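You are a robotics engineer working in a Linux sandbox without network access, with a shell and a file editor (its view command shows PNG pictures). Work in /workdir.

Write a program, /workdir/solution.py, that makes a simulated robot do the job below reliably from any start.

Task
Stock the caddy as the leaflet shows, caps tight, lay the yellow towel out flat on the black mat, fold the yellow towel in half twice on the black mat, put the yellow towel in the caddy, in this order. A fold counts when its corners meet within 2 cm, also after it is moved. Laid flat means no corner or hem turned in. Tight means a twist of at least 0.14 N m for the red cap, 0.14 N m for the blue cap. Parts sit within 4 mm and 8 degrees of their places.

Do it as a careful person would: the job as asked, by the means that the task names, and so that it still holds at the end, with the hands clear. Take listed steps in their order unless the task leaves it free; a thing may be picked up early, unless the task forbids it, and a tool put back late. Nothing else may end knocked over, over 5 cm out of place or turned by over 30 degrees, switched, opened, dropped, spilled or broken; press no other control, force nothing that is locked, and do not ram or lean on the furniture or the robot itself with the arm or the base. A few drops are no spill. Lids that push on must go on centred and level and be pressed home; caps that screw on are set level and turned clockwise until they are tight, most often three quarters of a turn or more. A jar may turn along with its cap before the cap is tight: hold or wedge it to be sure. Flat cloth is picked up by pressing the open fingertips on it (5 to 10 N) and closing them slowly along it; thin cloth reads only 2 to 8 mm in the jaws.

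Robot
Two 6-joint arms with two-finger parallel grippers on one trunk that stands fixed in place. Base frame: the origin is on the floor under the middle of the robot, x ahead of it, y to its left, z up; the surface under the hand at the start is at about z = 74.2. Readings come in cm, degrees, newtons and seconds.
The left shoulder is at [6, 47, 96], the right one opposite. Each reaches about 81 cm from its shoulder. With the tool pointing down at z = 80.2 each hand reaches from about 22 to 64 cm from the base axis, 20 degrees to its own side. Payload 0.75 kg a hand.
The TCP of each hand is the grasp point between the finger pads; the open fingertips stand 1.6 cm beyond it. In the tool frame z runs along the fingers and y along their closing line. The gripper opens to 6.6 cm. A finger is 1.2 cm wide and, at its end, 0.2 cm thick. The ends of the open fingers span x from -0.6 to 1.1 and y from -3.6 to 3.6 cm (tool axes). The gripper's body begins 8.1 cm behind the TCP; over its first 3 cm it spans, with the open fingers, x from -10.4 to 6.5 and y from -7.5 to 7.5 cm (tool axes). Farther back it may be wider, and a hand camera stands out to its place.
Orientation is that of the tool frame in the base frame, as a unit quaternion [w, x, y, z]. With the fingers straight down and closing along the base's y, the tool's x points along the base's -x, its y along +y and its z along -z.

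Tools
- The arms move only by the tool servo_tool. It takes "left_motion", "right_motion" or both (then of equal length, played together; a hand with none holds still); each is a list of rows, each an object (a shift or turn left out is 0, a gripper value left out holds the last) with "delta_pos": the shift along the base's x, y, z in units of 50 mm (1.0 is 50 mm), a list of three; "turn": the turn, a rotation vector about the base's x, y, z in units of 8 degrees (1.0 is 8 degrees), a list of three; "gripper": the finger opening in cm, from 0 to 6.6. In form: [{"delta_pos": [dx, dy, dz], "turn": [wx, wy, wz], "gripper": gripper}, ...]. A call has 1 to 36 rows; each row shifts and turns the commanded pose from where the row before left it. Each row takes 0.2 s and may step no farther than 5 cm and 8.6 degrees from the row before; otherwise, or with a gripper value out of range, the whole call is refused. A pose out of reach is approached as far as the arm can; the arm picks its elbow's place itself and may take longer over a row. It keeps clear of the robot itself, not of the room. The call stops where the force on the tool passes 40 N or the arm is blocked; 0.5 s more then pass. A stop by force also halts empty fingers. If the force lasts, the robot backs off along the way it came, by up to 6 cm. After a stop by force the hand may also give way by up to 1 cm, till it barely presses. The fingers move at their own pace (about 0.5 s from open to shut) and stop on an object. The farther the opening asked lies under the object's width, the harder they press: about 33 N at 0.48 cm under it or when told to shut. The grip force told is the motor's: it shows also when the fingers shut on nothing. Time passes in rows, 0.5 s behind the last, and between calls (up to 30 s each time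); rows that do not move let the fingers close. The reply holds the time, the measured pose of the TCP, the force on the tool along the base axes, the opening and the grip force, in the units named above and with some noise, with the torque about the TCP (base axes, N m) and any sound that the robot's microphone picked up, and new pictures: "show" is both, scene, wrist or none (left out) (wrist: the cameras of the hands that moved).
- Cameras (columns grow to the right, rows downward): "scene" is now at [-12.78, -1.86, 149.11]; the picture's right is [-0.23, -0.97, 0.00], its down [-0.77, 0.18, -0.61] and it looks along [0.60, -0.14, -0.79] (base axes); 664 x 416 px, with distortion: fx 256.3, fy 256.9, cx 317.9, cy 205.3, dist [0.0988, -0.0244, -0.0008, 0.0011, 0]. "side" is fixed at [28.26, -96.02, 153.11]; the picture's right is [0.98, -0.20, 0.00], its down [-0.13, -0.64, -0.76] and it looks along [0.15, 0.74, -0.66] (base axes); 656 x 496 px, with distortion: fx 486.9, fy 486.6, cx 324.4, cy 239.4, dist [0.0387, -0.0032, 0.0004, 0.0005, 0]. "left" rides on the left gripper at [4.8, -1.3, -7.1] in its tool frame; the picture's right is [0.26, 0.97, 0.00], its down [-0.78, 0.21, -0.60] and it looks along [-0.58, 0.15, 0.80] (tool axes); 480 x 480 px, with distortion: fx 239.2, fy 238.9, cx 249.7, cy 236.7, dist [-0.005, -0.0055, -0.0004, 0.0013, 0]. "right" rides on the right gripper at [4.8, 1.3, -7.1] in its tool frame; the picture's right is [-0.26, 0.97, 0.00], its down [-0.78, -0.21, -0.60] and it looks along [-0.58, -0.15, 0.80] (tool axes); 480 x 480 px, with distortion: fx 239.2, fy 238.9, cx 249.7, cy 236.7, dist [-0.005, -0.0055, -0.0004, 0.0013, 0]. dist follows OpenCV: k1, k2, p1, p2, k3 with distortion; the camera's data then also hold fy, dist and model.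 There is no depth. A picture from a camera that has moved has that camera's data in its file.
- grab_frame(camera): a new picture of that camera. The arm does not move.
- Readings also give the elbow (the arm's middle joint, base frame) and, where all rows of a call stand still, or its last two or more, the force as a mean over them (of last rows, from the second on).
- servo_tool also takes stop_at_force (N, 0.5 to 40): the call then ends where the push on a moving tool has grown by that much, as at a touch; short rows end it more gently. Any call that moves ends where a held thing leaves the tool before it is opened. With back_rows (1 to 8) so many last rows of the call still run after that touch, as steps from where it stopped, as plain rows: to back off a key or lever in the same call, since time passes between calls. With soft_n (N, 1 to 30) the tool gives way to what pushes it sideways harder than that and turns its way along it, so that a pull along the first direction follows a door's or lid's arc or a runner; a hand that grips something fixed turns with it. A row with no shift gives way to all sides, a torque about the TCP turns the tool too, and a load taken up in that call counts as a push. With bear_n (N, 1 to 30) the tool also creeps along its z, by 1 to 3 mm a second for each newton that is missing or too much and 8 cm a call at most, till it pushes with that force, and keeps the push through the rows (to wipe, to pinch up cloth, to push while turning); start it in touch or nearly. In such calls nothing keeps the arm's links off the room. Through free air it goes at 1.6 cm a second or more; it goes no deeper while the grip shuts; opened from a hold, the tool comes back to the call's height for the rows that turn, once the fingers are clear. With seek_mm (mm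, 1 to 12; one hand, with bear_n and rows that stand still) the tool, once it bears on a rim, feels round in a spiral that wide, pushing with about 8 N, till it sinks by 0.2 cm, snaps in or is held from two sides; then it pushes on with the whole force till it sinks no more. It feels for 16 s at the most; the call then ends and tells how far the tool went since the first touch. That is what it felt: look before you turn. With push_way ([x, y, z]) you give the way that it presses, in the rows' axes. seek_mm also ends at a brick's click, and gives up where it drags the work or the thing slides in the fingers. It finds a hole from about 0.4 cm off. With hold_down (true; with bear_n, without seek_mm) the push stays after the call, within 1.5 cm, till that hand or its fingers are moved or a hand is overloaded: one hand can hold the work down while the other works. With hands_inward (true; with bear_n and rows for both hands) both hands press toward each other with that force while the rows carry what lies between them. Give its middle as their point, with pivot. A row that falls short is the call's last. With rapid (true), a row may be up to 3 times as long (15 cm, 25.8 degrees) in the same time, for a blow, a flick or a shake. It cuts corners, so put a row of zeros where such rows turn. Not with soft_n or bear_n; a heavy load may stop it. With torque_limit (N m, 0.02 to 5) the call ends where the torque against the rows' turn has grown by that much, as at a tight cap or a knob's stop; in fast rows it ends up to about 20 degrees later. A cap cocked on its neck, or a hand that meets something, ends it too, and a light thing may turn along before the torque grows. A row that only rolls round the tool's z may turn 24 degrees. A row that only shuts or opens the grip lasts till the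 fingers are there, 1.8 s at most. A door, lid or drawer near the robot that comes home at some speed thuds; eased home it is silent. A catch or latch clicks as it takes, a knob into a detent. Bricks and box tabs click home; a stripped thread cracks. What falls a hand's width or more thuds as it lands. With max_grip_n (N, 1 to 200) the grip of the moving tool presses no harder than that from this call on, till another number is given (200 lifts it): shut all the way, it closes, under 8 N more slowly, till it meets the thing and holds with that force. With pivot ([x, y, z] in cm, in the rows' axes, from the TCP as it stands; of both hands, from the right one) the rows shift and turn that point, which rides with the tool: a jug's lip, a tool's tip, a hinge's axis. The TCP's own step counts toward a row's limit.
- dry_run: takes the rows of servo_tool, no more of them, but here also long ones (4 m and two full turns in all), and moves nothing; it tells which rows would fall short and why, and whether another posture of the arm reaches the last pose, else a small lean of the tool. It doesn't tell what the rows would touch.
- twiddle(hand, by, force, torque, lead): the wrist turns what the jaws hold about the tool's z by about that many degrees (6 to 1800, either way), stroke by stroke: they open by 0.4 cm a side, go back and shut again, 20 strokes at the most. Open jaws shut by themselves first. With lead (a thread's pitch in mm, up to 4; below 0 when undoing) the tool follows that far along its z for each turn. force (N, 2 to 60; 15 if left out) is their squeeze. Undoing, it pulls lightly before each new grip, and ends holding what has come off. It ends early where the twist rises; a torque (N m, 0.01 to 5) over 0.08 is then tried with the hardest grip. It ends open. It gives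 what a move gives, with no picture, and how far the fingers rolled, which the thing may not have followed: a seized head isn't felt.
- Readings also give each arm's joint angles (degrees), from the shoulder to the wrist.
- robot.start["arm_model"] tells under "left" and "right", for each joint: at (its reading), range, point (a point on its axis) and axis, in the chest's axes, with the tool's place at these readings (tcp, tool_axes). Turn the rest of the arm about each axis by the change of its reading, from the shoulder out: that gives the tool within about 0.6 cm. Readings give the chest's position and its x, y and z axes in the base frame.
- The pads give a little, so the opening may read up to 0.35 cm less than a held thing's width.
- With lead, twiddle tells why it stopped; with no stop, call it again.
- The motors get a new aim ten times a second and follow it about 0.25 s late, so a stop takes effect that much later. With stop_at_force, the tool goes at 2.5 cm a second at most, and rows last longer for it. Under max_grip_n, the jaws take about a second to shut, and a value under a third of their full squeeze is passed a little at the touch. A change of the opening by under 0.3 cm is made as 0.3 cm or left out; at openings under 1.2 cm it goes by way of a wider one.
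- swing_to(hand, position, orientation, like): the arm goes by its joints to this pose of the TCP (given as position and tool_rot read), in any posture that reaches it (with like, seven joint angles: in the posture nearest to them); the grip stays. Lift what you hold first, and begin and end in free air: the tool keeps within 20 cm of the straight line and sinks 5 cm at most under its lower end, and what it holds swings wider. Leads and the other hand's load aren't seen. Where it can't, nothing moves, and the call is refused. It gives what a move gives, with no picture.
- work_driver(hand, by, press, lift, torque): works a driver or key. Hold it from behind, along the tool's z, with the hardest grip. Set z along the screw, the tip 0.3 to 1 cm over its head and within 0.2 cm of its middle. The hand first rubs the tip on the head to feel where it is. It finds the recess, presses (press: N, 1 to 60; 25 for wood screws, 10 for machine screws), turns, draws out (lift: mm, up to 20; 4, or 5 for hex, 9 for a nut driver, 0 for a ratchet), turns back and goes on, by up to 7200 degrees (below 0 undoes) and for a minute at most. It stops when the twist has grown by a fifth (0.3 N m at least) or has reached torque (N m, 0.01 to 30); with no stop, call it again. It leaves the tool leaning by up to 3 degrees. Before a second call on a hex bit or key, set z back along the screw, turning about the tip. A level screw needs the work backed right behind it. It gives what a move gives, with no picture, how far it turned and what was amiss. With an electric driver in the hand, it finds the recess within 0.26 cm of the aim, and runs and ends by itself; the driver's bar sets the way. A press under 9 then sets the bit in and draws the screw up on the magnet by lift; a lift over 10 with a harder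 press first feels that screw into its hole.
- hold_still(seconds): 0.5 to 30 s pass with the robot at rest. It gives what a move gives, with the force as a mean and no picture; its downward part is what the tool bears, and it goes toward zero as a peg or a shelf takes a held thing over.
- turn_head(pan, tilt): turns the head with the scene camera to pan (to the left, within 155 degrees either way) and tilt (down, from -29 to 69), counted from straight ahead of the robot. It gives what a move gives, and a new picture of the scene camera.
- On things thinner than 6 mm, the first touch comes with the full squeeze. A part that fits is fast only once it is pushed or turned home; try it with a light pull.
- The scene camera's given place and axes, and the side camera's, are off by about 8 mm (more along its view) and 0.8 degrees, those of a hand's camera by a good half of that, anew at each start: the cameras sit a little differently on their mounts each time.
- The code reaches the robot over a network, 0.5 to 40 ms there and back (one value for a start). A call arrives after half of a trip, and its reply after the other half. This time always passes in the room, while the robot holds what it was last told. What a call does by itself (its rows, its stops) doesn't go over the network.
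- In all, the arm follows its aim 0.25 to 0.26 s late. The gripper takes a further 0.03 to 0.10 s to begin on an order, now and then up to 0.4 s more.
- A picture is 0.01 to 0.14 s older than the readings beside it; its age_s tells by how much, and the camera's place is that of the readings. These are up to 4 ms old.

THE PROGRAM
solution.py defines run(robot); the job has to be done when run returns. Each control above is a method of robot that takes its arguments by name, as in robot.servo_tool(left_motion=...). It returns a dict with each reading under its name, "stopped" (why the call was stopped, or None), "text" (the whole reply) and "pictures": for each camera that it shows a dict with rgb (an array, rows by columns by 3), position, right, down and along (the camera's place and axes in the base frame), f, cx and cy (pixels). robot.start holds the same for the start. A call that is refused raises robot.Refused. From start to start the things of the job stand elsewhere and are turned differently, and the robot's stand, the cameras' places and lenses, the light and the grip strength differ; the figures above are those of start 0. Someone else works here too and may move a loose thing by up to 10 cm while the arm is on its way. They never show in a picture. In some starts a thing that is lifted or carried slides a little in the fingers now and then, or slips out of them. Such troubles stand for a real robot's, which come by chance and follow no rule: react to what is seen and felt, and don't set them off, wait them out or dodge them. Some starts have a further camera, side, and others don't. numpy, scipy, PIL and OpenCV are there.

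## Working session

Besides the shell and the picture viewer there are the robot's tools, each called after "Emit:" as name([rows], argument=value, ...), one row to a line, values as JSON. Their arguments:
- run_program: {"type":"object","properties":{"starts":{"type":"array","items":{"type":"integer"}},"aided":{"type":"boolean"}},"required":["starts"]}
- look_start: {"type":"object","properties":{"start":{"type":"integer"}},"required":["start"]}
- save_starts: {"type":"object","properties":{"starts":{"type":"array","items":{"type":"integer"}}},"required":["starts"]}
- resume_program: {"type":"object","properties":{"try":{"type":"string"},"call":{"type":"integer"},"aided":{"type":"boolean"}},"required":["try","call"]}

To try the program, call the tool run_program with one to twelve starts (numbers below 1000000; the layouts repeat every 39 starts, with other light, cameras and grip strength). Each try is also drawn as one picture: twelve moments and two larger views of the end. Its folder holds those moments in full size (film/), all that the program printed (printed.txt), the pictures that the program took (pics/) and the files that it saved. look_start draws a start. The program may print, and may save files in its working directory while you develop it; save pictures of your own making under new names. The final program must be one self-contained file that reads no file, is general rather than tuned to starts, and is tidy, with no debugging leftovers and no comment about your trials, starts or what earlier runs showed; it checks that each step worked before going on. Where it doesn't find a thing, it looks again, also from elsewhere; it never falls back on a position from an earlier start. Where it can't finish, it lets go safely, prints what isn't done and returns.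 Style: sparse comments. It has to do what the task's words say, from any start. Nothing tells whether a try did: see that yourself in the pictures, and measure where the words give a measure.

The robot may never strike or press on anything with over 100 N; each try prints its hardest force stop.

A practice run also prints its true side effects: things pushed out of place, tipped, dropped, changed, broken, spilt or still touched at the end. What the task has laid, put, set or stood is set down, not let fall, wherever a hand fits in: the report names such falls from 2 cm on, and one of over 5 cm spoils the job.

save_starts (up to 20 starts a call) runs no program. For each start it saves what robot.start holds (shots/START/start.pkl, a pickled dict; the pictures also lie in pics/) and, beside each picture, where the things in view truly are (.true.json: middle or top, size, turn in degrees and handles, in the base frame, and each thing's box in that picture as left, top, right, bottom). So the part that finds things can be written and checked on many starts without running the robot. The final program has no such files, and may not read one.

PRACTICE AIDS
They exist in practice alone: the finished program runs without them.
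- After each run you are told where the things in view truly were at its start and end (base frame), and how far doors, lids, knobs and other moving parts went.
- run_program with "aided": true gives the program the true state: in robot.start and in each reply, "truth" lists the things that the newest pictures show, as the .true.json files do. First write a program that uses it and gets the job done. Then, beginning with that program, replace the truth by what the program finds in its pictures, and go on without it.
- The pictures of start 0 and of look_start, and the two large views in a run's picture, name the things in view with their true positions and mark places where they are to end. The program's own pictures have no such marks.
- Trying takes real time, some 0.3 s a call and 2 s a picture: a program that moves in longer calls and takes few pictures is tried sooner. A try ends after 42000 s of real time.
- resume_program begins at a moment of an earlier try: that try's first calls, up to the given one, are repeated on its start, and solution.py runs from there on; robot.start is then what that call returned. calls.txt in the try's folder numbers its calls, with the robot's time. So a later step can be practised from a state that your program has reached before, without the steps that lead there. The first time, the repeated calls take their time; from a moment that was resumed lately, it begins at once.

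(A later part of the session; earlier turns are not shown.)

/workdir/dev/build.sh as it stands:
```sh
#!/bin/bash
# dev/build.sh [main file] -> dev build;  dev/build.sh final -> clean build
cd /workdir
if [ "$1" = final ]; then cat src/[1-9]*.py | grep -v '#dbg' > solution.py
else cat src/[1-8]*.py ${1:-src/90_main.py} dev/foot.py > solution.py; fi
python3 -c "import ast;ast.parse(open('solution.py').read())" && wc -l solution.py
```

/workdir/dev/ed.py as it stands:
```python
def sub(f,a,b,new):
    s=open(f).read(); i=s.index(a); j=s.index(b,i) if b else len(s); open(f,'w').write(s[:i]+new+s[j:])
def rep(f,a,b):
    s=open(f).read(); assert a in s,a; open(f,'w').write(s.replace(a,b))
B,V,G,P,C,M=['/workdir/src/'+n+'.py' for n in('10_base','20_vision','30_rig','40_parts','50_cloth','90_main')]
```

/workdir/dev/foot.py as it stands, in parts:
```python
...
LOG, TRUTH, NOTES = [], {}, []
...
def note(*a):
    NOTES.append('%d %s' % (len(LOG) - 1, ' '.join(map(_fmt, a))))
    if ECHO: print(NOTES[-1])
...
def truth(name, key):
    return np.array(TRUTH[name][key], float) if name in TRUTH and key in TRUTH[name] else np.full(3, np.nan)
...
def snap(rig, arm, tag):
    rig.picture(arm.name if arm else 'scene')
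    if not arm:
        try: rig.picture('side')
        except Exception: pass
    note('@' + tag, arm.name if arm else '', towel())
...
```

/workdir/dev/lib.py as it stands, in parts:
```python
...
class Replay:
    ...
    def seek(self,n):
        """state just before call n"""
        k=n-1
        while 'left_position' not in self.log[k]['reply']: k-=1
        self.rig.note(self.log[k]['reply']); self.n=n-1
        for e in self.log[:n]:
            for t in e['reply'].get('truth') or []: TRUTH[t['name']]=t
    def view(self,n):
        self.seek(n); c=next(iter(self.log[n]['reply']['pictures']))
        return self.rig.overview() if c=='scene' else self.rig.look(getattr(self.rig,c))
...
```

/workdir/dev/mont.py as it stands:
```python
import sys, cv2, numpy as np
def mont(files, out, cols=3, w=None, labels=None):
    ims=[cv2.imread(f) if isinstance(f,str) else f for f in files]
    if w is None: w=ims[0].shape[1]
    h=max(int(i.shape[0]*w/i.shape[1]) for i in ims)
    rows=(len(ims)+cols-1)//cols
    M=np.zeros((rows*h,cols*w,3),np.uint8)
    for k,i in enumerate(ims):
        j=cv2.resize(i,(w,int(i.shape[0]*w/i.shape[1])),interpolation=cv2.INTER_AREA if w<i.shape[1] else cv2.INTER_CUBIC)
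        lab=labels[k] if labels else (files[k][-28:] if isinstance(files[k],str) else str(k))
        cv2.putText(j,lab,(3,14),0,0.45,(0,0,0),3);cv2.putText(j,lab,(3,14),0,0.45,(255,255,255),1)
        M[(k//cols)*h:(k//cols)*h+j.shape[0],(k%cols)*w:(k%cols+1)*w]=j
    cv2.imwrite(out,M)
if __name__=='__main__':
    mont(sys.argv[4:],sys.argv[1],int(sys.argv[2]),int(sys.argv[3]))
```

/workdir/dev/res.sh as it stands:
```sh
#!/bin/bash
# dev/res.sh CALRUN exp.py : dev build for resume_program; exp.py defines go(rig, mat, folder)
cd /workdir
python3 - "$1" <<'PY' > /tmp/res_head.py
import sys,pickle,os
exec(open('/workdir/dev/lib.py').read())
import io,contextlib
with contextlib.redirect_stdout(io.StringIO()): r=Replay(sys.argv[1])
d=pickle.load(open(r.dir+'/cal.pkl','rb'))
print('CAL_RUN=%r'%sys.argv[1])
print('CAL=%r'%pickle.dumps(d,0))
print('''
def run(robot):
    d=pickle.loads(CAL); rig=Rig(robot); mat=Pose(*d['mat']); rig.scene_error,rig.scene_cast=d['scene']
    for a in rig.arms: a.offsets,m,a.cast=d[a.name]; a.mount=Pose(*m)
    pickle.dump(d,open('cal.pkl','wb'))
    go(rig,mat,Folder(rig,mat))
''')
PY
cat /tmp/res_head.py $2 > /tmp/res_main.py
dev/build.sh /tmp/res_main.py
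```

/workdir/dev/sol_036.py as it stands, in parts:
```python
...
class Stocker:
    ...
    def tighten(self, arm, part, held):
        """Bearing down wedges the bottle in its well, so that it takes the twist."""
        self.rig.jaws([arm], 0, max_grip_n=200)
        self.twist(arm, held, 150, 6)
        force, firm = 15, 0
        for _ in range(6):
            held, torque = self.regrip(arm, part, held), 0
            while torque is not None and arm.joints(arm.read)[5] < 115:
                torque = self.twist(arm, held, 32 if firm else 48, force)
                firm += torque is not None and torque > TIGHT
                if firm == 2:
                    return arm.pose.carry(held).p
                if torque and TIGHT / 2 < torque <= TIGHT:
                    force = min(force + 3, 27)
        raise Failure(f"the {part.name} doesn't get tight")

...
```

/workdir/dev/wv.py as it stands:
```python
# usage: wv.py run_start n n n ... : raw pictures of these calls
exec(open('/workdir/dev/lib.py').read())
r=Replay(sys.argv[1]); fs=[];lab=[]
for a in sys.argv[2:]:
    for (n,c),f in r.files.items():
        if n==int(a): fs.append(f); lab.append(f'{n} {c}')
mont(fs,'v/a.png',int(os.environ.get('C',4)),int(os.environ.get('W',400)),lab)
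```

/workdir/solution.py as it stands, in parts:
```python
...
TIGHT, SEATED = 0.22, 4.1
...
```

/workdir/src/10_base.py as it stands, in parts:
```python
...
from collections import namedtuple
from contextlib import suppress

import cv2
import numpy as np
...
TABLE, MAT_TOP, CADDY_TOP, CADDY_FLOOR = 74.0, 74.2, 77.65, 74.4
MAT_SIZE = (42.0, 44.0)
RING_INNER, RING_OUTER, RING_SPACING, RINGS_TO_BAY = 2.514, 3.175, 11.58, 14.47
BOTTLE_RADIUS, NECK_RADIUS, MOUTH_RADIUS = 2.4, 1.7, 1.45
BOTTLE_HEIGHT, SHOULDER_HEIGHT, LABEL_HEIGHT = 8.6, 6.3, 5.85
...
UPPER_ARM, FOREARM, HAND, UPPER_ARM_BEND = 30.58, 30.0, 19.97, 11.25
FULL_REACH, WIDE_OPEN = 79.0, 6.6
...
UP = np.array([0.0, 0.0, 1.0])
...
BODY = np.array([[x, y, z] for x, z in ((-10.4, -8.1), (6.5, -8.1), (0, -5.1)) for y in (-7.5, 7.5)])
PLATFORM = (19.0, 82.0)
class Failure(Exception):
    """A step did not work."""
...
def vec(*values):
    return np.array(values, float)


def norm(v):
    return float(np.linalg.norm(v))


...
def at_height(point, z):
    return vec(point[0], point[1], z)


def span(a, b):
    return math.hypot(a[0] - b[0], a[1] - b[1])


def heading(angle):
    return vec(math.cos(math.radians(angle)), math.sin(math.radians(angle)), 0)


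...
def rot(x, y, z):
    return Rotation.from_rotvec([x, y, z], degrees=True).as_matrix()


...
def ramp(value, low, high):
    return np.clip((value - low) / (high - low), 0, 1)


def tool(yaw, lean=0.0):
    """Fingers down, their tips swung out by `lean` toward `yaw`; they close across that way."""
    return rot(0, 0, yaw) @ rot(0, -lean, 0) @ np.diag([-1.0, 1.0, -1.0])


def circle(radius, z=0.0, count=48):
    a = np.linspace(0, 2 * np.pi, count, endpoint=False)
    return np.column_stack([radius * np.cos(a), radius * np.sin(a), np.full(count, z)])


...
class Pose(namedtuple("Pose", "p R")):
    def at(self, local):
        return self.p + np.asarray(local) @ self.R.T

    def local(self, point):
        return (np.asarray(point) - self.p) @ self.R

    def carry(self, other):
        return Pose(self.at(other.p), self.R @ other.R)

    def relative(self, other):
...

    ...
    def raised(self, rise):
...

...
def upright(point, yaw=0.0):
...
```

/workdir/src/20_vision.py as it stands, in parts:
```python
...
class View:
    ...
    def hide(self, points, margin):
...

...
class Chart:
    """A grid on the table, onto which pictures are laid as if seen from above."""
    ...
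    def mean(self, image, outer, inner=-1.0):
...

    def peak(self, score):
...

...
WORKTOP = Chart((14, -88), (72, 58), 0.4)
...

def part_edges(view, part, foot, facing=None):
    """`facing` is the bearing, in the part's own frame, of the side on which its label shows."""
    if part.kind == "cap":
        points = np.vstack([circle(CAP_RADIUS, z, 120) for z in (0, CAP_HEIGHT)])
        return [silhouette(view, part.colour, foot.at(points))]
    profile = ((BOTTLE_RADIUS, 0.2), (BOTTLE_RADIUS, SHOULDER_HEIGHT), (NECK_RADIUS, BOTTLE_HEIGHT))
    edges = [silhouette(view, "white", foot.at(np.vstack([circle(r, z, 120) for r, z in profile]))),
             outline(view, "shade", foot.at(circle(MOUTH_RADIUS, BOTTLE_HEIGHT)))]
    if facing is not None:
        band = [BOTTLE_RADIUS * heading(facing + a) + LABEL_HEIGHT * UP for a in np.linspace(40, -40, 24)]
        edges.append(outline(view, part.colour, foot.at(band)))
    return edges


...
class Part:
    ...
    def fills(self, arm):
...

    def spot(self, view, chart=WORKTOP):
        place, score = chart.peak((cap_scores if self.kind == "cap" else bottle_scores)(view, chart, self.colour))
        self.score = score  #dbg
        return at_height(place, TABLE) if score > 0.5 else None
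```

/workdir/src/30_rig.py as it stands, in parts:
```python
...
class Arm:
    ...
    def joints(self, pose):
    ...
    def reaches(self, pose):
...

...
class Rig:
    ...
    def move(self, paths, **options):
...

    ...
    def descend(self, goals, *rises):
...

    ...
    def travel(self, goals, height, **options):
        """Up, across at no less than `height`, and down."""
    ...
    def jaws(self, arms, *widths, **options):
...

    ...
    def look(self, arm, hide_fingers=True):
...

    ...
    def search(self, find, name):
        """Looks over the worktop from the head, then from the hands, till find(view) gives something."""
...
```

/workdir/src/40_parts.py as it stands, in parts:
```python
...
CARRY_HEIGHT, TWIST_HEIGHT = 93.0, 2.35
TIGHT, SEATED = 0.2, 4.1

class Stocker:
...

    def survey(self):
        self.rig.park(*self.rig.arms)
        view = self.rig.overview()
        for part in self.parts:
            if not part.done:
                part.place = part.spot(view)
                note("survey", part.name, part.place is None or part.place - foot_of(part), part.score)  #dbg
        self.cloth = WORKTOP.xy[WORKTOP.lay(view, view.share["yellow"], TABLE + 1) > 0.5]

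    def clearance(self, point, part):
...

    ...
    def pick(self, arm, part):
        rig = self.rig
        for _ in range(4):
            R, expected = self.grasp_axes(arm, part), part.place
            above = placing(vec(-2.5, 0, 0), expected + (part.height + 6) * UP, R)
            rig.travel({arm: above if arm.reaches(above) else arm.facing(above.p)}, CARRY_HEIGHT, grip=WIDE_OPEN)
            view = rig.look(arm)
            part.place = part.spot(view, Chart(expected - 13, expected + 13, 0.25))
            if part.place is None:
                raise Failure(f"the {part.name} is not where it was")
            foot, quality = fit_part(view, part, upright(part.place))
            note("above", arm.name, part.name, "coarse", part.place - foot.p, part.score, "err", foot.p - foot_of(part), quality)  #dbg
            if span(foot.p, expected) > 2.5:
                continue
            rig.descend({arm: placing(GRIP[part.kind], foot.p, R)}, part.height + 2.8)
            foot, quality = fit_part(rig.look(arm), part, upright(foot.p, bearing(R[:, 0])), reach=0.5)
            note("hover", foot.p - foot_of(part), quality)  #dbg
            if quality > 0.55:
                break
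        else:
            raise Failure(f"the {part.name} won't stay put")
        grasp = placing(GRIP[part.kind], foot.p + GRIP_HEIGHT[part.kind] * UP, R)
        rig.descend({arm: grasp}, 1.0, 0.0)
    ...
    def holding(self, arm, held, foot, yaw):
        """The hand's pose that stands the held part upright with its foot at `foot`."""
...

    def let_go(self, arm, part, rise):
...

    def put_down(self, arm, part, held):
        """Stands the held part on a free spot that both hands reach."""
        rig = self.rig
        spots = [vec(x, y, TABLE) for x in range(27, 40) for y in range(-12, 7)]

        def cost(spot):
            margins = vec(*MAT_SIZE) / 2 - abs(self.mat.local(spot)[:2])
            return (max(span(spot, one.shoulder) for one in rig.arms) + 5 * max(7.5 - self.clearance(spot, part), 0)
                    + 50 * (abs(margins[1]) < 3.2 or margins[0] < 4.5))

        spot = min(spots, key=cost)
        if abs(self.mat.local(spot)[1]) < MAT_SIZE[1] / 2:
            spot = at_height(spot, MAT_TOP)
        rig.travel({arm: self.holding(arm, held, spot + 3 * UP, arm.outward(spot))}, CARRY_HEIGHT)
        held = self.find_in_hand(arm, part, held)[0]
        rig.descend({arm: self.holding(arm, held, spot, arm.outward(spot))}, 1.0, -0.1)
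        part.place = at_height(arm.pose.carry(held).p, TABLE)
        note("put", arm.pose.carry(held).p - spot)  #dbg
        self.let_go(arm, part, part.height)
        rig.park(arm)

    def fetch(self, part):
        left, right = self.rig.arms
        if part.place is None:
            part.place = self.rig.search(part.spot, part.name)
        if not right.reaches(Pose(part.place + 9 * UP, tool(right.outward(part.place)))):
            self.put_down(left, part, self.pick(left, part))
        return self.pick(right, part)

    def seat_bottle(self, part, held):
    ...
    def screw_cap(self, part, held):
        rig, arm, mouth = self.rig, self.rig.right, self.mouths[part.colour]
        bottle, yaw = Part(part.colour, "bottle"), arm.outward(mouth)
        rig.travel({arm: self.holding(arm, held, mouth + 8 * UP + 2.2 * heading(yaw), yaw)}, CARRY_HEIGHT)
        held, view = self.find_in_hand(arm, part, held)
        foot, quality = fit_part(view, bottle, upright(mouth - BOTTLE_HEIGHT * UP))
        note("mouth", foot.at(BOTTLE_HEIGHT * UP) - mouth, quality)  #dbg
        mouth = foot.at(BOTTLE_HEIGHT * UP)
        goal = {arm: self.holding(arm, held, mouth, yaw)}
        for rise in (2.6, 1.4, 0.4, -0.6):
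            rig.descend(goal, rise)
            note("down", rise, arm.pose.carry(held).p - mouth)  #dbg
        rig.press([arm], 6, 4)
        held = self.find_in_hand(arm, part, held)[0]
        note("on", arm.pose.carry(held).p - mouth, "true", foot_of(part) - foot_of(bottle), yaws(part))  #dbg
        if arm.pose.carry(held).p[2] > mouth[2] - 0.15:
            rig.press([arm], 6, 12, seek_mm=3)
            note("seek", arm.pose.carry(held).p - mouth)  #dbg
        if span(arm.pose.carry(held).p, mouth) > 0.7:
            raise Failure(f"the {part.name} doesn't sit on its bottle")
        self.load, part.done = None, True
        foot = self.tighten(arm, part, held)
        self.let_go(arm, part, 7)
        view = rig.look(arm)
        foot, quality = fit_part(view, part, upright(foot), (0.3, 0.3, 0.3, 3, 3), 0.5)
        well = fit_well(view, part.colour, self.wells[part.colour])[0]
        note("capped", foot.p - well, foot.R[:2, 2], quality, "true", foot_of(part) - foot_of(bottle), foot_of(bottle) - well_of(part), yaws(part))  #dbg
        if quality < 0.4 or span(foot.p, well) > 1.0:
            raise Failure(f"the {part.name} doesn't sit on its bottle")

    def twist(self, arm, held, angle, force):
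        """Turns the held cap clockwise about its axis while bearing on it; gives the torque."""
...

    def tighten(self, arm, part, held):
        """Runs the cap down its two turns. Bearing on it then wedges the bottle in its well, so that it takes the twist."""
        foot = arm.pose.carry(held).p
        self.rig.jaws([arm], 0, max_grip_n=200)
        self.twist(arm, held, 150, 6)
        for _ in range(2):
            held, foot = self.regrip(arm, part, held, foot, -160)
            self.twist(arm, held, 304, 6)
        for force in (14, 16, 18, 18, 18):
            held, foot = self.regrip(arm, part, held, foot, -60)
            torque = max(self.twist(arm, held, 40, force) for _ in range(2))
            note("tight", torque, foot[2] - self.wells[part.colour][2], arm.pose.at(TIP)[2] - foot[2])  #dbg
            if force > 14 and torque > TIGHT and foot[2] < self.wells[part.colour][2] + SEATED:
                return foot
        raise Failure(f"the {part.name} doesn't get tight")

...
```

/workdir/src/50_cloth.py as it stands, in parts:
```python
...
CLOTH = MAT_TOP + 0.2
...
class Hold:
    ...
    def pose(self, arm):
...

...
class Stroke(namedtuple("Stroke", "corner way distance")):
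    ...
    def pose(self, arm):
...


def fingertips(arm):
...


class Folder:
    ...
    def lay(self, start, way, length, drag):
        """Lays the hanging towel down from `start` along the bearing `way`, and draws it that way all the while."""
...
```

```bash
cd /workdir && python3 - <<'E'
exec(open('/workdir/dev/ed.py').read())
rep(P,'TIGHT, SEATED = 0.2, 4.1','TIGHT, SEATED = 0.24, 4.1')
rep(P,'for force in (14, 16, 18, 18, 18):','for force in (14, 18, 18, 18, 18):')
rep(P,'''    def tighten(self, arm, part, held):
        """Runs the cap down its two turns. Bearing on it then wedges the bottle in its well, so that it takes the twist."""
        foot = arm.pose.carry(held).p
''','''    def tighten(self, arm, part, held, foot):
        """Runs the cap down its two turns. Bearing on it then wedges the bottle in its well, so that it takes the twist."""
''')
rep(P,'foot = self.tighten(arm, part, held)','foot = self.tighten(arm, part, held, mouth - 0.7 * UP)')

# ---- lying bottle: vision
rep(V,'''def part_edges(view, part, foot, facing=None):''','''def spot_lying(view, chart, colour):
    """The middle of a bottle that lies on its side, and the bearing of its mouth."""
    paint, white = (chart.lay(view, view.share[k], TABLE + BOTTLE_RADIUS) for k in (colour, "white"))
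    label, reach, options = ramp(chart.mean(paint, 2.6), 0.05, 0.2), int(6.5 / chart.cell), []
    grid = np.moveaxis(np.mgrid[-reach:reach + 1, -reach:reach + 1], 0, -1) * chart.cell
    for way in range(0, 360, 5):
        along, across = grid @ heading(way)[:2], abs(grid @ heading(way + 90)[:2])
        radius = np.interp(along + BOTTLE_HEIGHT / 2, (SHOULDER_HEIGHT, SHOULDER_HEIGHT + 0.8), (BOTTLE_RADIUS, NECK_RADIUS))
        beyond = np.maximum(across - radius, abs(along) - BOTTLE_HEIGHT / 2)
        inside, rim = ramp(-beyond, -0.15, 0.15), ramp(0.75 - abs(beyond - 0.9), -0.15, 0.15)
        kernel = inside / inside.sum() - rim / rim.sum()
        place, score = chart.peak(label * cv2.filter2D(paint + white, -1, kernel, borderType=cv2.BORDER_CONSTANT))
        options.append((score, way, place))
    score, way, place = max(options)
    note("lying", score, way, place, truth(colour + " sample bottle", "centre"), truth(colour + " sample bottle", "yaw"))  #dbg
    return (at_height(place, TABLE), way) if score > 0.7 else (None, None)


def part_edges(view, part, foot, facing=None):''')
E
cat > dev/t50.py <<'E'
exec(open('/workdir/dev/lib.py').read())
import time
for run,ns,c in (('038_start26',(60,62,76,78,80,82,84,86,88,91,94,96),'blue'),('036_start13',(20,22,36,38,40,42,44,46,48,51,54),'red')):
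    r=Replay(run)
    for n in ns:
        v=r.view(n); t=truth(c+' sample bottle','centre')
        sc=(n,'scene') in r.files
        t0=time.time(); print(n,end=' '); spot_lying(v,WORKTOP if sc else Chart(t-13,t+13,0.25),c)
    print(time.time()-t0, TRUTH[c+' sample bottle'])
E
python3 dev/t50.py
```

```text
60 1 lying 0.31 15 [35.65 17.70] [42.40 27.70 78.30] -114.0
62 2 lying 0.30 160 [50.40 39.70] [42.40 27.70 78.30] -114.0
76 3 lying 0.33 225 [35.00 -0.05] [37.00 -4.80 78.60] -142.0
78 4 lying 0.88 310 [41.55 -9.85] [40.80 -10.10 76.60] -144.0
80 5 lying 0.81 305 [41.80 -10.35] [40.80 -10.10 76.60] -144.0
82 6 lying 0.86 305 [41.80 -10.35] [40.80 -10.10 76.60] -144.0
84 7 lying 0.85 305 [41.80 -10.10] [40.80 -10.10 76.60] -144.0
86 8 lying 0.86 305 [41.80 -10.35] [40.80 -10.10 76.60] -144.0
88 9 lying 0.85 305 [41.80 -10.35] [40.80 -10.10 76.60] -144.0
91 10 lying 0.78 305 [41.60 -10.40] [40.80 -10.10 76.60] -144.0
94 11 lying 0.00 355 [27.80 -23.10] [40.80 -10.10 76.60] -144.0
96 12 lying 0.00 355 [27.80 -23.10] [40.80 -10.10 76.60] -144.0
0.07699084281921387 {'name': 'blue sample bottle', 'centre': [40.8, -10.1, 76.6], 'size': [4.8, 4.8, 8.6], 'yaw': -144.0, 'tilt': 90, 'foot_top_z': [74.0, 79.2]}
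20 14 lying 0.33 150 [41.90 15.85] [40.90 15.60 78.30] 98.0
22 15 lying 0.10 90 [41.65 16.35] [40.90 15.60 78.30] 98.0
36 16 lying 0.10 230 [28.95 -1.60] [28.20 -7.10 78.80] 82.0
38 17 lying 0.11 295 [30.50 -11.20] [28.50 -12.70 76.60] 6.0
40 18 lying 0.90 280 [29.50 -12.45] [28.50 -12.70 76.60] 6.0
42 19 lying 0.90 275 [29.50 -12.20] [28.50 -12.70 76.60] 6.0
44 20 lying 0.90 275 [29.50 -12.20] [28.50 -12.70 76.60] 6.0
46 21 lying 0.89 275 [29.75 -12.20] [28.50 -12.70 76.60] 6.0
48 22 lying 0.90 275 [29.75 -12.20] [28.50 -12.70 76.60] 6.0
51 23 lying 0.82 275 [30.00 -12.40] [28.50 -12.70 76.60] 6.0
54 24 lying 0.91 275 [29.50 -12.20] [28.50 -12.70 76.60] 6.0
0.07632064819335938 {'name': 'red sample bottle', 'centre': [28.5, -12.7, 76.6], 'size': [4.8, 4.8, 8.6], 'yaw': 6.0, 'tilt': 90, 'foot_top_z': [73.9, 79.3]}
```

```bash
cd /workdir && python3 - <<'E'
exec(open('/workdir/dev/ed.py').read())
rep(B,'from contextlib import suppress\n','from contextlib import suppress\nfrom itertools import product\n')
rep(V,'''        return at_height(place, TABLE) if score > 0.5 else None
''','''        if score > 0.5:
            return at_height(place, TABLE)
        return spot_lying(view, chart, self.colour)[0] if self.kind == "bottle" else None
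''')
rep(P,'''                part.place = part.spot(view)
                note("survey"''','''                part.place = self.spot(part, view)
                note("survey"''')
rep(P,'''    def survey(self):
''','''    def spot(self, part, view):
        for well in self.wells.values():
            view.hide(well + np.vstack([circle(RING_OUTER + 0.8, z) for z in (0, 5.5)]), 0)
        return part.spot(view)

    def survey(self):
''')
rep(P,'part.place = self.rig.search(part.spot, part.name)','part.place = self.rig.search(lambda view: self.spot(part, view), part.name)')
rep(P,'''        for _ in range(4):
            R, expected''','''        for _ in range(6):
            R, expected''')
rep(P,'''            view = rig.look(arm)
            part.place = part.spot(view, Chart(expected - 13, expected + 13, 0.25))
''','''            view, chart = rig.look(arm), Chart(expected - 13, expected + 13, 0.25)
            part.place = part.spot(view, chart)
''')
rep(P,'''            if span(foot.p, expected) > 2.5:
                continue
''','''            middle, way = spot_lying(view, chart, part.colour) if part.kind == "bottle" and quality < 0.5 else (None, None)
            if middle is not None:
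                part.place = middle
                if span(middle, expected) < 1.5:
                    self.stand_up(part, way)
                continue
            if span(foot.p, expected) > 2.5:
                continue
''')
sub(P,'    def put_down(self','        rig.travel({arm: self.holding(arm, held, spot + 3','''    def free_spot(self, part):
        """A free spot that both hands reach."""
        def cost(spot):
            margins = vec(*MAT_SIZE) / 2 - abs(self.mat.local(spot)[:2])
            return (max(span(spot, one.shoulder) for one in self.rig.arms) + 5 * max(7.5 - self.clearance(spot, part), 0)
                    + 50 * (abs(margins[1]) < 3.2 or margins[0] < 4.5))

        spot = min((vec(x, y, TABLE) for x in range(27, 40) for y in range(-12, 7)), key=cost)
        return at_height(spot, MAT_TOP) if abs(self.mat.local(spot)[1]) < MAT_SIZE[1] / 2 else spot

    def stand_up(self, part, way):
        """Takes a fallen bottle, whose mouth points along `way`, aslant, and stands it on its foot again."""
        rig, spot, options = self.rig, self.free_spot(part), []
        lying = Pose(at_height(part.place, MAT_TOP + BOTTLE_RADIUS), rot(0, 0, way) @ rot(0, 90, 0))
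        for arm, lean, side, yaw in product(rig.arms, range(20, 51, 5), (1, -1), range(0, 360, 15)):
            grasp = Pose(lying.p, tool(way + 90 + 90 * side, side * lean))
            stand = upright(spot + (BOTTLE_HEIGHT / 2 - 0.15) * UP, yaw).carry(lying.relative(grasp))
            if all(arm.reaches(pose.raised(rise)) for pose in (grasp, stand) for rise in (0, 9)):
                body = np.vstack([grasp.at(BODY), stand.at(BODY)])
                room = min(max(point[2] - TABLE - BOTTLE_HEIGHT, min(point[2] - TABLE, self.clearance(point, part))) for point in body)
                options += [(norm(arm.joints(grasp) - arm.joints(stand)) - 100 * min(room, 2.5), len(options), arm, grasp, stand)] * (room > 1)
        if not options:
            raise Failure(f"the fallen {part.name} is out of reach")
        arm, grasp, stand = min(options)[2:]
        note("stand_up", min(options)[0], arm.name, arm.joints(grasp), arm.joints(stand))  #dbg
        rig.park(rig.arms[arm is rig.left])
        rig.travel({arm: grasp.raised(9)}, 0, grip=WIDE_OPEN)
        rig.descend({arm: grasp}, 4.0, 1.0, 0.0)
        rig.jaws([arm], 0, max_grip_n=25)
        snap(rig, arm, "taken")  #dbg
        rig.move({arm: [grasp.raised(9)]}, step=2.0)
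        if part.fills(arm):
            rig.travel({arm: stand.raised(9)}, 0)
            rig.descend({arm: stand}, 3.0, 1.0, 0.0)
            snap(rig, arm, "stood")  #dbg
            part.place = at_height(spot, TABLE)
        self.let_go(arm, part, 9)
        rig.park(arm)

    def put_down(self, arm, part, held):
        rig, spot = self.rig, self.free_spot(part)
''')
E
cat > dev/t51.py <<'E'
exec(open('/workdir/dev/lib.py').read())
ECHO=False
r=Replay('038_start26'); ECHO=False
class Stop(Exception): pass
st=Stocker.__new__(Stocker); st.rig=r.rig; st.mat=r.mat; st.parts=[]; st.cloth=np.zeros((0,2))
def park(*a,**k): raise Stop
r.rig.park=park
p=Part('blue','bottle')
for x in (26,34,42):
  for y in (-18,-6,6,20,36):
    s=''
    for way in range(0,360,30):
        p.place=vec(x,y,74)
        try: st.stand_up(p,way)
        except Stop: s+=NOTES[-1].split()[3][0]
        except Failure: s+='.'
    print(x,y,s)
E
time python3 dev/t51.py
```

```text
Traceback (most recent call last):
  File "/workdir/dev/t51.py", line 14, in <module>
    try: st.stand_up(p,way)
         ~~~~~~~~~~~^^^^^^^
  File "/workdir/src/40_parts.py", line 131, in stand_up
    options += [(norm(arm.joints(grasp) - arm.joints(stand)) - 100 * min(room, 2.5), len(options), arm, grasp, stand)] * (room > 1)
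               ~~~~~~~~~~~~~~~~~~~~~~~~~~~~~~~~~~~~~~~~~~~~~~~~~~~~~~~~~~~~~~~~~~~~~~~~~~~~~~~~~~~~~~~~~~~~~~~~~~~~~~~~^~~~~~~~~~~~
TypeError: can't multiply sequence by non-int of type 'numpy.bool'

real	0m0.571s
user	0m0.712s
sys	0m0.056s
```

```bash
cd /workdir && python3 - <<'E'
exec(open('/workdir/dev/ed.py').read())
rep(P,'''                body = np.vstack([grasp.at(BODY), stand.at(BODY)])
                room = min(max(point[2] - TABLE - BOTTLE_HEIGHT, min(point[2] - TABLE, self.clearance(point, part))) for point in body)
                options += [(norm(arm.joints(grasp) - arm.joints(stand)) - 100 * min(room, 2.5), len(options), arm, grasp, stand)] * (room > 1)
''','''                room = min(min(point[2] - TABLE, max(point[2] - TABLE - BOTTLE_HEIGHT, self.clearance(point, part)))
                           for pose in (grasp, stand) for point in pose.at(BODY))
                if room > 1:
                    options.append((norm(arm.joints(grasp) - arm.joints(stand)) - 100 * min(room, 2.5), len(options), arm, grasp, stand))
''')
E
time python3 dev/t51.py
```

```text
26 -18 rrr.......rr
26 -6 rll.......rr
26 6 lll.......rr
26 20 lll.......ll
26 36 lll.......ll
34 -18 rrrrlrrrrrrr
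34 -6 rrllrrlr.rrr
34 6 llll.lrllrrl
34 20 llllllllllll
34 36 lllll..lllll
42 -18 rrrrrrrrrrrr
42 -6 ...lrlrrrrrr
42 6 .llllllrlr..
42 20 lllll.llllll
42 36 lllll.llllll
real	0m15.671s
user	0m15.786s
sys	0m0.056s
```

```bash
cd /workdir && python3 - <<'E'
exec(open('/workdir/dev/ed.py').read())
sub(P,'    def stand_up(self','    def put_down(self','''    def stand_up(self, part, way):
        """Takes a fallen bottle, whose mouth points along `way`, aslant and stands it up; or first lays it handier."""
        rig, spot, options = self.rig, self.free_spot(part), []
        lying = Pose(at_height(part.place, MAT_TOP + BOTTLE_RADIUS), rot(0, 0, way) @ rot(0, 90, 0))
        goals = [upright(spot + (BOTTLE_HEIGHT / 2 - 0.15) * UP, yaw) for yaw in range(0, 360, 15)]
        goals += [Pose(at_height(spot, lying.p[2]), rot(0, 0, yaw) @ rot(0, 90, 0)) for yaw in (-20, 0, 20)]
        for arm, lean, side, goal in product(rig.arms, range(0, 51, 5), (1, -1), goals):
            grasp = Pose(lying.p, tool(way + 90 + 90 * side, side * lean))
            end = goal.carry(lying.relative(grasp))
            room = min(min(point[2] - TABLE, max(point[2] - TABLE - BOTTLE_HEIGHT, self.clearance(point, part)))
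                       for pose in (grasp, end) for point in pose.at(BODY))
            if room > 1 and all(arm.reaches(pose.raised(rise)) for pose in (grasp, end) for rise in (0, 9)):
                cost = norm(arm.joints(grasp) - arm.joints(end)) - 100 * min(room, 2.5) - 1000 * goal.R[2, 2]
                options.append((cost, len(options), arm, grasp, end))
        if not options:
            raise Failure(f"the fallen {part.name} is out of reach")
        arm, grasp, end = min(options)[2:]
        note("stand_up", min(options)[0], arm.name, arm.joints(grasp), arm.joints(end))  #dbg
        rig.park(rig.arms[arm is rig.left])
        rig.travel({arm: grasp.raised(9)}, 0, grip=WIDE_OPEN)
        rig.descend({arm: grasp}, 4.0, 1.0, 0.0)
        rig.jaws([arm], 0, max_grip_n=25)
        snap(rig, arm, "taken")  #dbg
        rig.move({arm: [grasp.raised(9)]}, step=2.0)
        if part.fills(arm):
            rig.travel({arm: end.raised(9)}, 0)
            rig.descend({arm: end}, 3.0, 1.0, 0.0)
            snap(rig, arm, "stood")  #dbg
            part.place = at_height(spot, TABLE)
        self.let_go(arm, part, 9)
        rig.park(arm)

''')
E
sed -i 's/except Stop: s+=NOTES\[-1\].split()\[3\]\[0\]/except Stop: w=NOTES[-1].split(); s+=w[3][0].upper() if float(w[2])<-500 else w[3][0]/; s/(26,34,42)/(26,30,42)/' dev/t51.py; time python3 dev/t51.py
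```

```text
26 -18 RRR.rrrrr.RR
26 -6 RLL.rrlll.RR
26 6 LLL.rrrll.RR
26 20 LLL.lllll.LL
26 36 LLL.lllll.LL
30 -18 RRRLrrRrrRRR
30 -6 RLLLrrLllRRR
30 6 LLLLrrRllRRR
30 20 LLLLllLllLLL
30 36 LLLLlllllLLL
42 -18 RRRRRRRRRRRR
42 -6 rrrLRLRRRRRR
42 6 lLLLLLLRLRll
42 20 LLLLLlLLLLLL
42 36 LLLLLlLLLLLL
real	0m29.881s
user	0m29.921s
sys	0m0.083s
```

```bash
cd /workdir && cat > dev/e18.py <<'E'
def go(rig, mat, folder):
    rig.park(*rig.arms)
    st = Stocker(rig, mat)
    st.parts[0].place, st.parts[0].done = st.wells["red"], True
    st.survey()
    part = st.parts[1]
    st.seat_bottle(part, st.fetch(part))
    print("\n".join(NOTES)[-1800:])
E
grep -n "^7[4-9] \|^8[0-9] " runs/038_start26/calls.txt | cut -c1-100 | head -20; dev/res.sh 038_start26 dev/e18.py
```

```text
74:74 95.9 s servo_tool
75:75 99.9 s servo_tool
76:76 99.9 s grab_frame
77:77 101.1 s servo_tool
78:78 101.2 s grab_frame
79:79 103.0 s servo_tool
80:80 103.0 s grab_frame
81:81 104.8 s servo_tool
82:82 104.8 s grab_frame
83:83 106.1 s servo_tool
84:84 106.1 s grab_frame
85:85 107.9 s servo_tool
86:86 107.9 s grab_frame
87:87 109.2 s servo_tool
88:88 109.2 s grab_frame
89:89 110.0 s servo_tool
1703 solution.py
```

Emit:
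resume_program(try="038_start26", call=80, aided=true)

```text
start 26: the program ran to its end; ended at 131 s after 15 calls; force stops 0; side effects: none; picture: runs/039_start26/film.png
truly, at the start (base frame, cm): red sample bottle middle [45.5, 9.1, 78.3], turned -8.0 degrees; blue sample bottle middle [42.4, 27.7, 78.3], turned -114.0 degrees; red cap middle [41.0, 18.7, 74.8], turned -18.0 degrees; blue cap middle [32.4, 16.0, 74.8], turned -156.0 degrees; yellow towel middle [64.1, 17.5, 76.0], its own corners [[57.9, 17.9, 74.1], [59.8, 6.8, 74.1], [61.4, 10.0, 76.3], [67.3, 31.7, 74.2]], 19% lying open; black mat top [49.5, -18.0, 74.2], turned -90.0 degrees; caddy top [43.0, -54.5, 74.4], turned -90.0 degrees
truly, at the end (base frame, cm): red sample bottle middle [57.4, -48.7, 78.7], turned -85.0 degrees; blue sample bottle middle [40.8, -10.1, 76.6], turned -144.0 degrees; red cap middle [41.0, 18.7, 74.8], turned -18.0 degrees; blue cap middle [32.4, 16.0, 74.8], turned -156.0 degrees; yellow towel middle [64.1, 17.5, 76.0], its own corners [[57.9, 17.9, 74.1], [59.8, 6.8, 74.1], [61.4, 10.0, 76.3], [67.3, 31.7, 74.2]], 19% lying open; black mat top [49.5, -18.0, 74.2], turned -90.0 degrees; caddy top [43.0, -54.5, 74.4], turned -90.0 degrees; caddy middle [46.5, -54.5, 75.8], turned -90.0 degrees
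lace
                  ~~~~~~~~~~~~~~~^^^^^^^^^^^
  File "solution.py", line 720, in grasp_axes
    pose = arm.facing(part.place + GRIP_HEIGHT[part.kind] * UP, 0, turn)
  File "solution.py", line 495, in facing
    raise Failure(f"the {self.name} hand can't reach that far")
<run_path>.Failure: the left hand can't reach that far
```

```bash
cd /workdir && cat runs/039_start26/notes.txt | cut -c1-200; python3 dev/wv.py 039_start26 $(seq 0 15)
```

```text
15 survey blue bottle [28.80 -74.30 1.70] 0.53
15 survey red cap [0.20 -0.30 0.00] 0.96
15 survey blue cap [0.40 -0.40 0.00] 0.96
15 EXC Traceback (most recent call last):   File "solution.py", line 1698, in run     _run(_Tap(robot))     ~~~~^^^^^^^^^^^^^   File "solution.py", line 1637, in run     go(rig,mat,Folder(rig,mat))   
```

View /workdir/v/a.png

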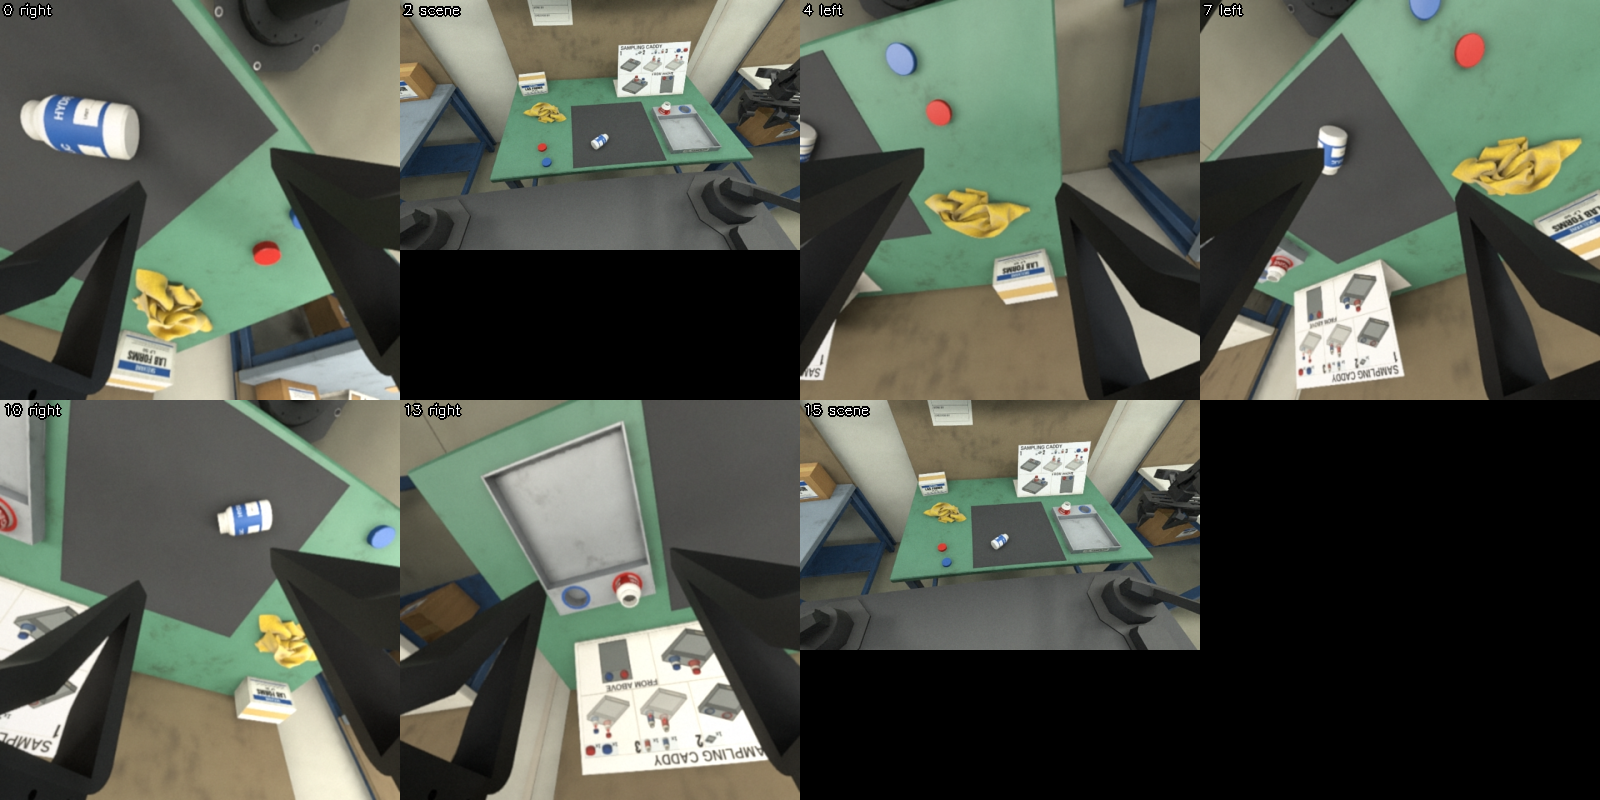

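```bash
cd /workdir && python3 - <<'E'
exec(open('/workdir/dev/ed.py').read())
rep(V,'''        if score > 0.5:
            return at_height(place, TABLE)
        return spot_lying(view, chart, self.colour)[0] if self.kind == "bottle" else None
''','''        lying = spot_lying(view, chart, self.colour)[0] if self.kind == "bottle" and score < 0.8 else None
        return at_height(place, TABLE) if lying is None and score > 0.5 else lying
''')
E
dev/res.sh 038_start26 dev/e18.py
```

```text
1702 solution.py
```

Emit:
resume_program(try="038_start26", call=80, aided=true)

```text
start 26: the program ran to its end; ended at 184 s after 54 calls; force stops 0; side effects: none; picture: runs/040_start26/film.png
truly, at the start (base frame, cm): red sample bottle middle [45.5, 9.1, 78.3], turned -8.0 degrees; blue sample bottle middle [42.4, 27.7, 78.3], turned -114.0 degrees; red cap middle [41.0, 18.7, 74.8], turned -18.0 degrees; blue cap middle [32.4, 16.0, 74.8], turned -156.0 degrees; yellow towel middle [64.1, 17.5, 76.0], its own corners [[57.9, 17.9, 74.1], [59.8, 6.8, 74.1], [61.4, 10.0, 76.3], [67.3, 31.7, 74.2]], 19% lying open; black mat top [49.5, -18.0, 74.2], turned -90.0 degrees; caddy top [43.0, -54.5, 74.4], turned -90.0 degrees
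truly, at the end (base frame, cm): red sample bottle middle [57.4, -48.7, 78.7], turned -85.0 degrees; blue sample bottle middle [57.5, -60.4, 78.7], turned 176.0 degrees; red cap middle [41.0, 18.7, 74.8], turned -18.0 degrees; blue cap middle [32.4, 16.0, 74.8], turned -156.0 degrees; yellow towel middle [64.1, 17.5, 76.0], its own corners [[57.9, 17.9, 74.1], [59.8, 6.8, 74.1], [61.4, 10.0, 76.3], [67.3, 31.7, 74.2]], 19% lying open; black mat top [49.5, -18.0, 74.2], turned -90.0 degrees; caddy top [43.0, -54.5, 74.4], turned -90.0 degrees; caddy middle [46.5, -54.5, 75.8], turned -90.0 degrees; leaflet middle [84.7, -47.3, 87.3], turned -92.0 degrees
.60 -10.40] [40.80 -10.10 76.60] -144.0
15 survey blue bottle [0.80 -0.30 1.70] 0.48
15 survey red cap [0.20 -0.30 0.00] 0.97
15 survey blue cap [0.40 -0.40 0.00] 0.96
17 lying 0.87 305 [41.60 -10.15] [40.80 -10.10 76.60] -144.0
17 above right blue bottle coarse [-0.13 -0.03 -0.21] 0.70 err [0.93 -0.02 1.91] 0.14
17 lying 0.87 305 [41.60 -10.15] [40.80 -10.10 76.60] -144.0
17 stand_up -1126.78 right [28.72 53.87 76.49 54.46 69.36 -125.97] [72.78 52.14 70.21 -45.38 64.47 -69.31]
23 @taken right open 0.19 top 80.2 own [[57.9,17.9,74.1],[59.8,6.8,74.1],[61.4,10.0,76.3],[67.3,31.7,74.2]]
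27 RESYNC right ["right hand out of reach, approached as far as the arm can: row 1 (row 1: the arm would meet the robot's body; short by 1.2 cm and 0.0 degrees)"]
28 RESYNC right ["right hand out of reach, approached as far as the arm can: row 1 (row 1: the arm would meet the robot's body; short by 1.8 cm and 0.0 degrees)"]
29 @stood right open 0.19 top 80.2 own [[57.9,17.9,74.1],[59.8,6.8,74.1],[61.4,10.0,76.3],[67.3,31.7,74.2]]
34 above right blue bottle coarse [-0.18 -0.50 0.09] 0.99 err [0.73 -0.00 -0.29] 0.92
36 hover [0.78 0.07 -0.14] 0.95
38 grasp [0.05 -0.02 0.06 0.08 0.07 -0.14]
41 hand right blue bottle 4.68 [0.37 -0.01 5.73] [0.12 2.95] 0.89 0.89 err [0.57 -0.27 0.02]
43 hand right blue bottle 4.68 [0.44 -0.01 5.97] [-0.29 0.64] 0.50 0.80 err [0.04 -0.53 0.04]
43 well [0.09 -0.59 0.10] 1.02
46 hand right blue bottle 4.68 [0.45 -0.00 5.97] [0.26 -0.29] 0.77 0.77 err [0.18 -0.58 0.11]
46 well [0.11 -0.56 0.02] 1.03 off [-0.00 0.18 2.14] true [-0.07 0.19 2.05]
49 down [0.05 -0.08 -0.46]
51 hand right blue bottle 4.68 [0.49 -0.01 5.97] [-0.08 0.44] 0.70 0.70 err [0.15 -0.63 0.06]
51 home [0.08 -0.17 -3.21] [1.5, 0.0, 10.7]
54 seated [0.06 -0.14 -3.27] 0.74 true [0.03 -0.11 -3.25] 0.0
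```

```bash
cd /workdir && C=3 python3 dev/wv.py 040_start26 23 29 34; python3 - <<'E'
exec(open('/workdir/dev/lib.py').read())
r=Replay('040_start26')
for n in (26,27,28,30):
    r.seek(n+1); a=r.rig.right; print(n,a.read.p,a.read.R[:,2],a.read.R[:,0],a.joints(a.read),r.log[n]['reply']['right_elbow'], 'wrist',a.read.p-HAND*a.read.R[:,2]); print(a.read.at(BODY).round(1).tolist())
r.seek(30); print(TRUTH['blue sample bottle'])
E
```

```text
26 [33.43  0.14 82.06] [ 0.63 -0.16 -0.76] [ 0.73 -0.21  0.65] [ 73.62  47.75  71.28 -45.12  67.02 -70.37] [13.39, -21.79, 111.79] wrist [20.79  3.31 97.19]
[[22.7, 10.8, 81.5], [18.8, -3.7, 81.3], [35.0, 7.3, 92.5], [31.1, -7.1, 92.3], [32.1, 8.2, 86.0], [28.3, -6.3, 85.8]]
27 [33.44  0.1  82.  ] [ 0.63 -0.16 -0.76] [ 0.73 -0.2   0.65] [ 73.58  47.81  71.26 -45.    67.05 -70.48] [13.4, -21.8, 111.72] wrist [20.83  3.31 97.15]
[[22.7, 10.8, 81.5], [18.8, -3.7, 81.3], [35.0, 7.3, 92.5], [31.1, -7.2, 92.3], [32.2, 8.2, 86.0], [28.3, -6.3, 85.8]]
28 [33.43  0.1  81.98] [ 0.63 -0.16 -0.76] [ 0.73 -0.2   0.65] [ 73.62  47.84  71.3  -45.12  67.05 -70.35] [13.4, -21.8, 111.72] wrist [20.79  3.31 97.1 ]
[[22.7, 10.8, 81.4], [18.8, -3.7, 81.2], [35.0, 7.3, 92.4], [31.1, -7.2, 92.3], [32.2, 8.2, 85.9], [28.3, -6.3, 85.8]]
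30 [33.44  0.04 81.88] [ 0.63 -0.16 -0.76] [ 0.73 -0.21  0.65] [ 73.59  47.86  71.46 -45.17  66.94 -70.13] [13.4, -21.8, 111.72] wrist [20.81  3.26 97.01]
[[22.7, 10.7, 81.3], [18.8, -3.7, 81.1], [35.0, 7.2, 92.4], [31.1, -7.2, 92.2], [32.2, 8.1, 85.8], [28.3, -6.4, 85.6]]
{'name': 'blue sample bottle', 'centre': [33.2, 0.0, 81.8], 'size': [4.8, 4.8, 8.6], 'yaw': -108.0, 'tilt': 1, 'foot_top_z': [77.5, 86.1]}
```

View /workdir/v/a.png

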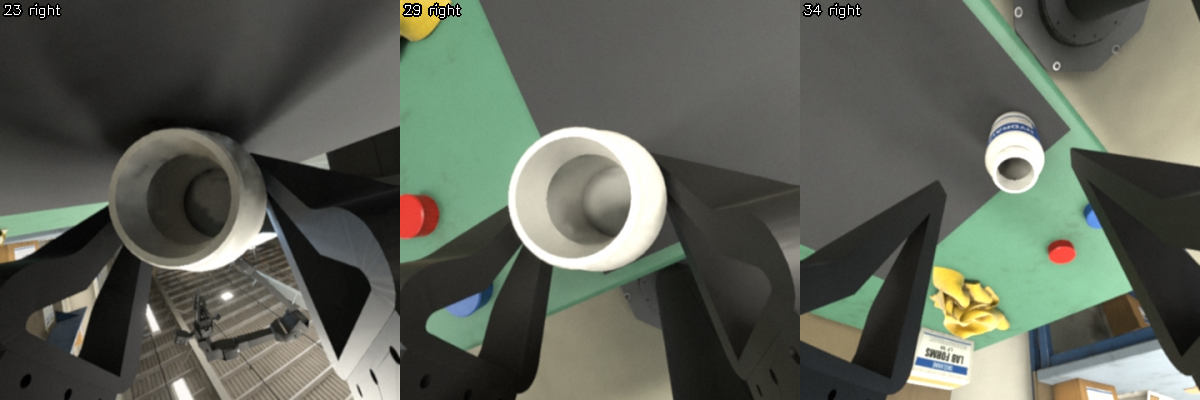

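```bash
cd /workdir && python3 - <<'E'
exec(open('/workdir/dev/ed.py').read())
rep(P,'''            room = min(min(point[2] - TABLE, max(point[2] - TABLE - BOTTLE_HEIGHT, self.clearance(point, part)))
                       for pose in (grasp, end) for point in pose.at(BODY))
''','''            room = min(min(point[2] - TABLE, max(point[2] - TABLE - BOTTLE_HEIGHT, self.clearance(point, part)),
                           max(point[[0, 2]] - PLATFORM) - 1) for pose in (grasp, end) for point in pose.at(BODY))
''')
E
python3 dev/t51.py | head -10
cat > dev/t52.py <<'E'
exec(open('/workdir/dev/lib.py').read())
for s in (23,28,29,30,31,8):
    r=Replay(f'038_start{s}')
    L=open(r.dir+'/notes.txt').read().split('\n')
    k=[i for i,l in enumerate(L) if '@peeled' in l][-1]
    n=int(L[k].split()[0]); view=r.view(n); arm=r.rig.right
    view.hide(arm.pose.at([[x,y,z] for x in (-1,4.5) for y in (-0.7,0.7) for z in (0,2)]),0)
    tip=fingertips(arm); chart=Chart(tip-9,tip+9,0.1); im=chart.lay(view,view.share['yellow'],CLOTH)
    d=(chart.xy-tip[:2])@arm.pose.R[:2,0]
    print(s,[round(float((im*(d>t)).sum()*.01),1) for t in (-2,-1,0,1,2)],tip[2])
E
python3 dev/t52.py
```

```text
26 -18 RRR..rrr..RR
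26 -6 RLL..rll..RR
26 6 LLL..rrl..RR
26 20 LLL..lll..LL
26 36 LLL..lll..LL
30 -18 RRRRrrrrrRRR
30 -6 RLLLrrlllRRR
30 6 LLLLrrrllRRR
30 20 LLLLlllllLLL
30 36 LLLLlllllLLL
23 [7.0, 1.1, 0.0, 0.0, 0.0] 80.27636673999575
28 [28.2, 18.6, 11.1, 5.8, 2.6] 80.14374406160647
29 [0.1, 0.0, 0.0, 0.0, 0.0] 80.41488797872172
30 [10.2, 4.7, 1.6, 0.6, 0.3] 80.67375244225885
31 [0.0, 0.0, 0.0, 0.0, 0.0] 79.84507485615511
8 [27.9, 18.6, 11.1, 5.8, 2.4] 80.50647256899934
```

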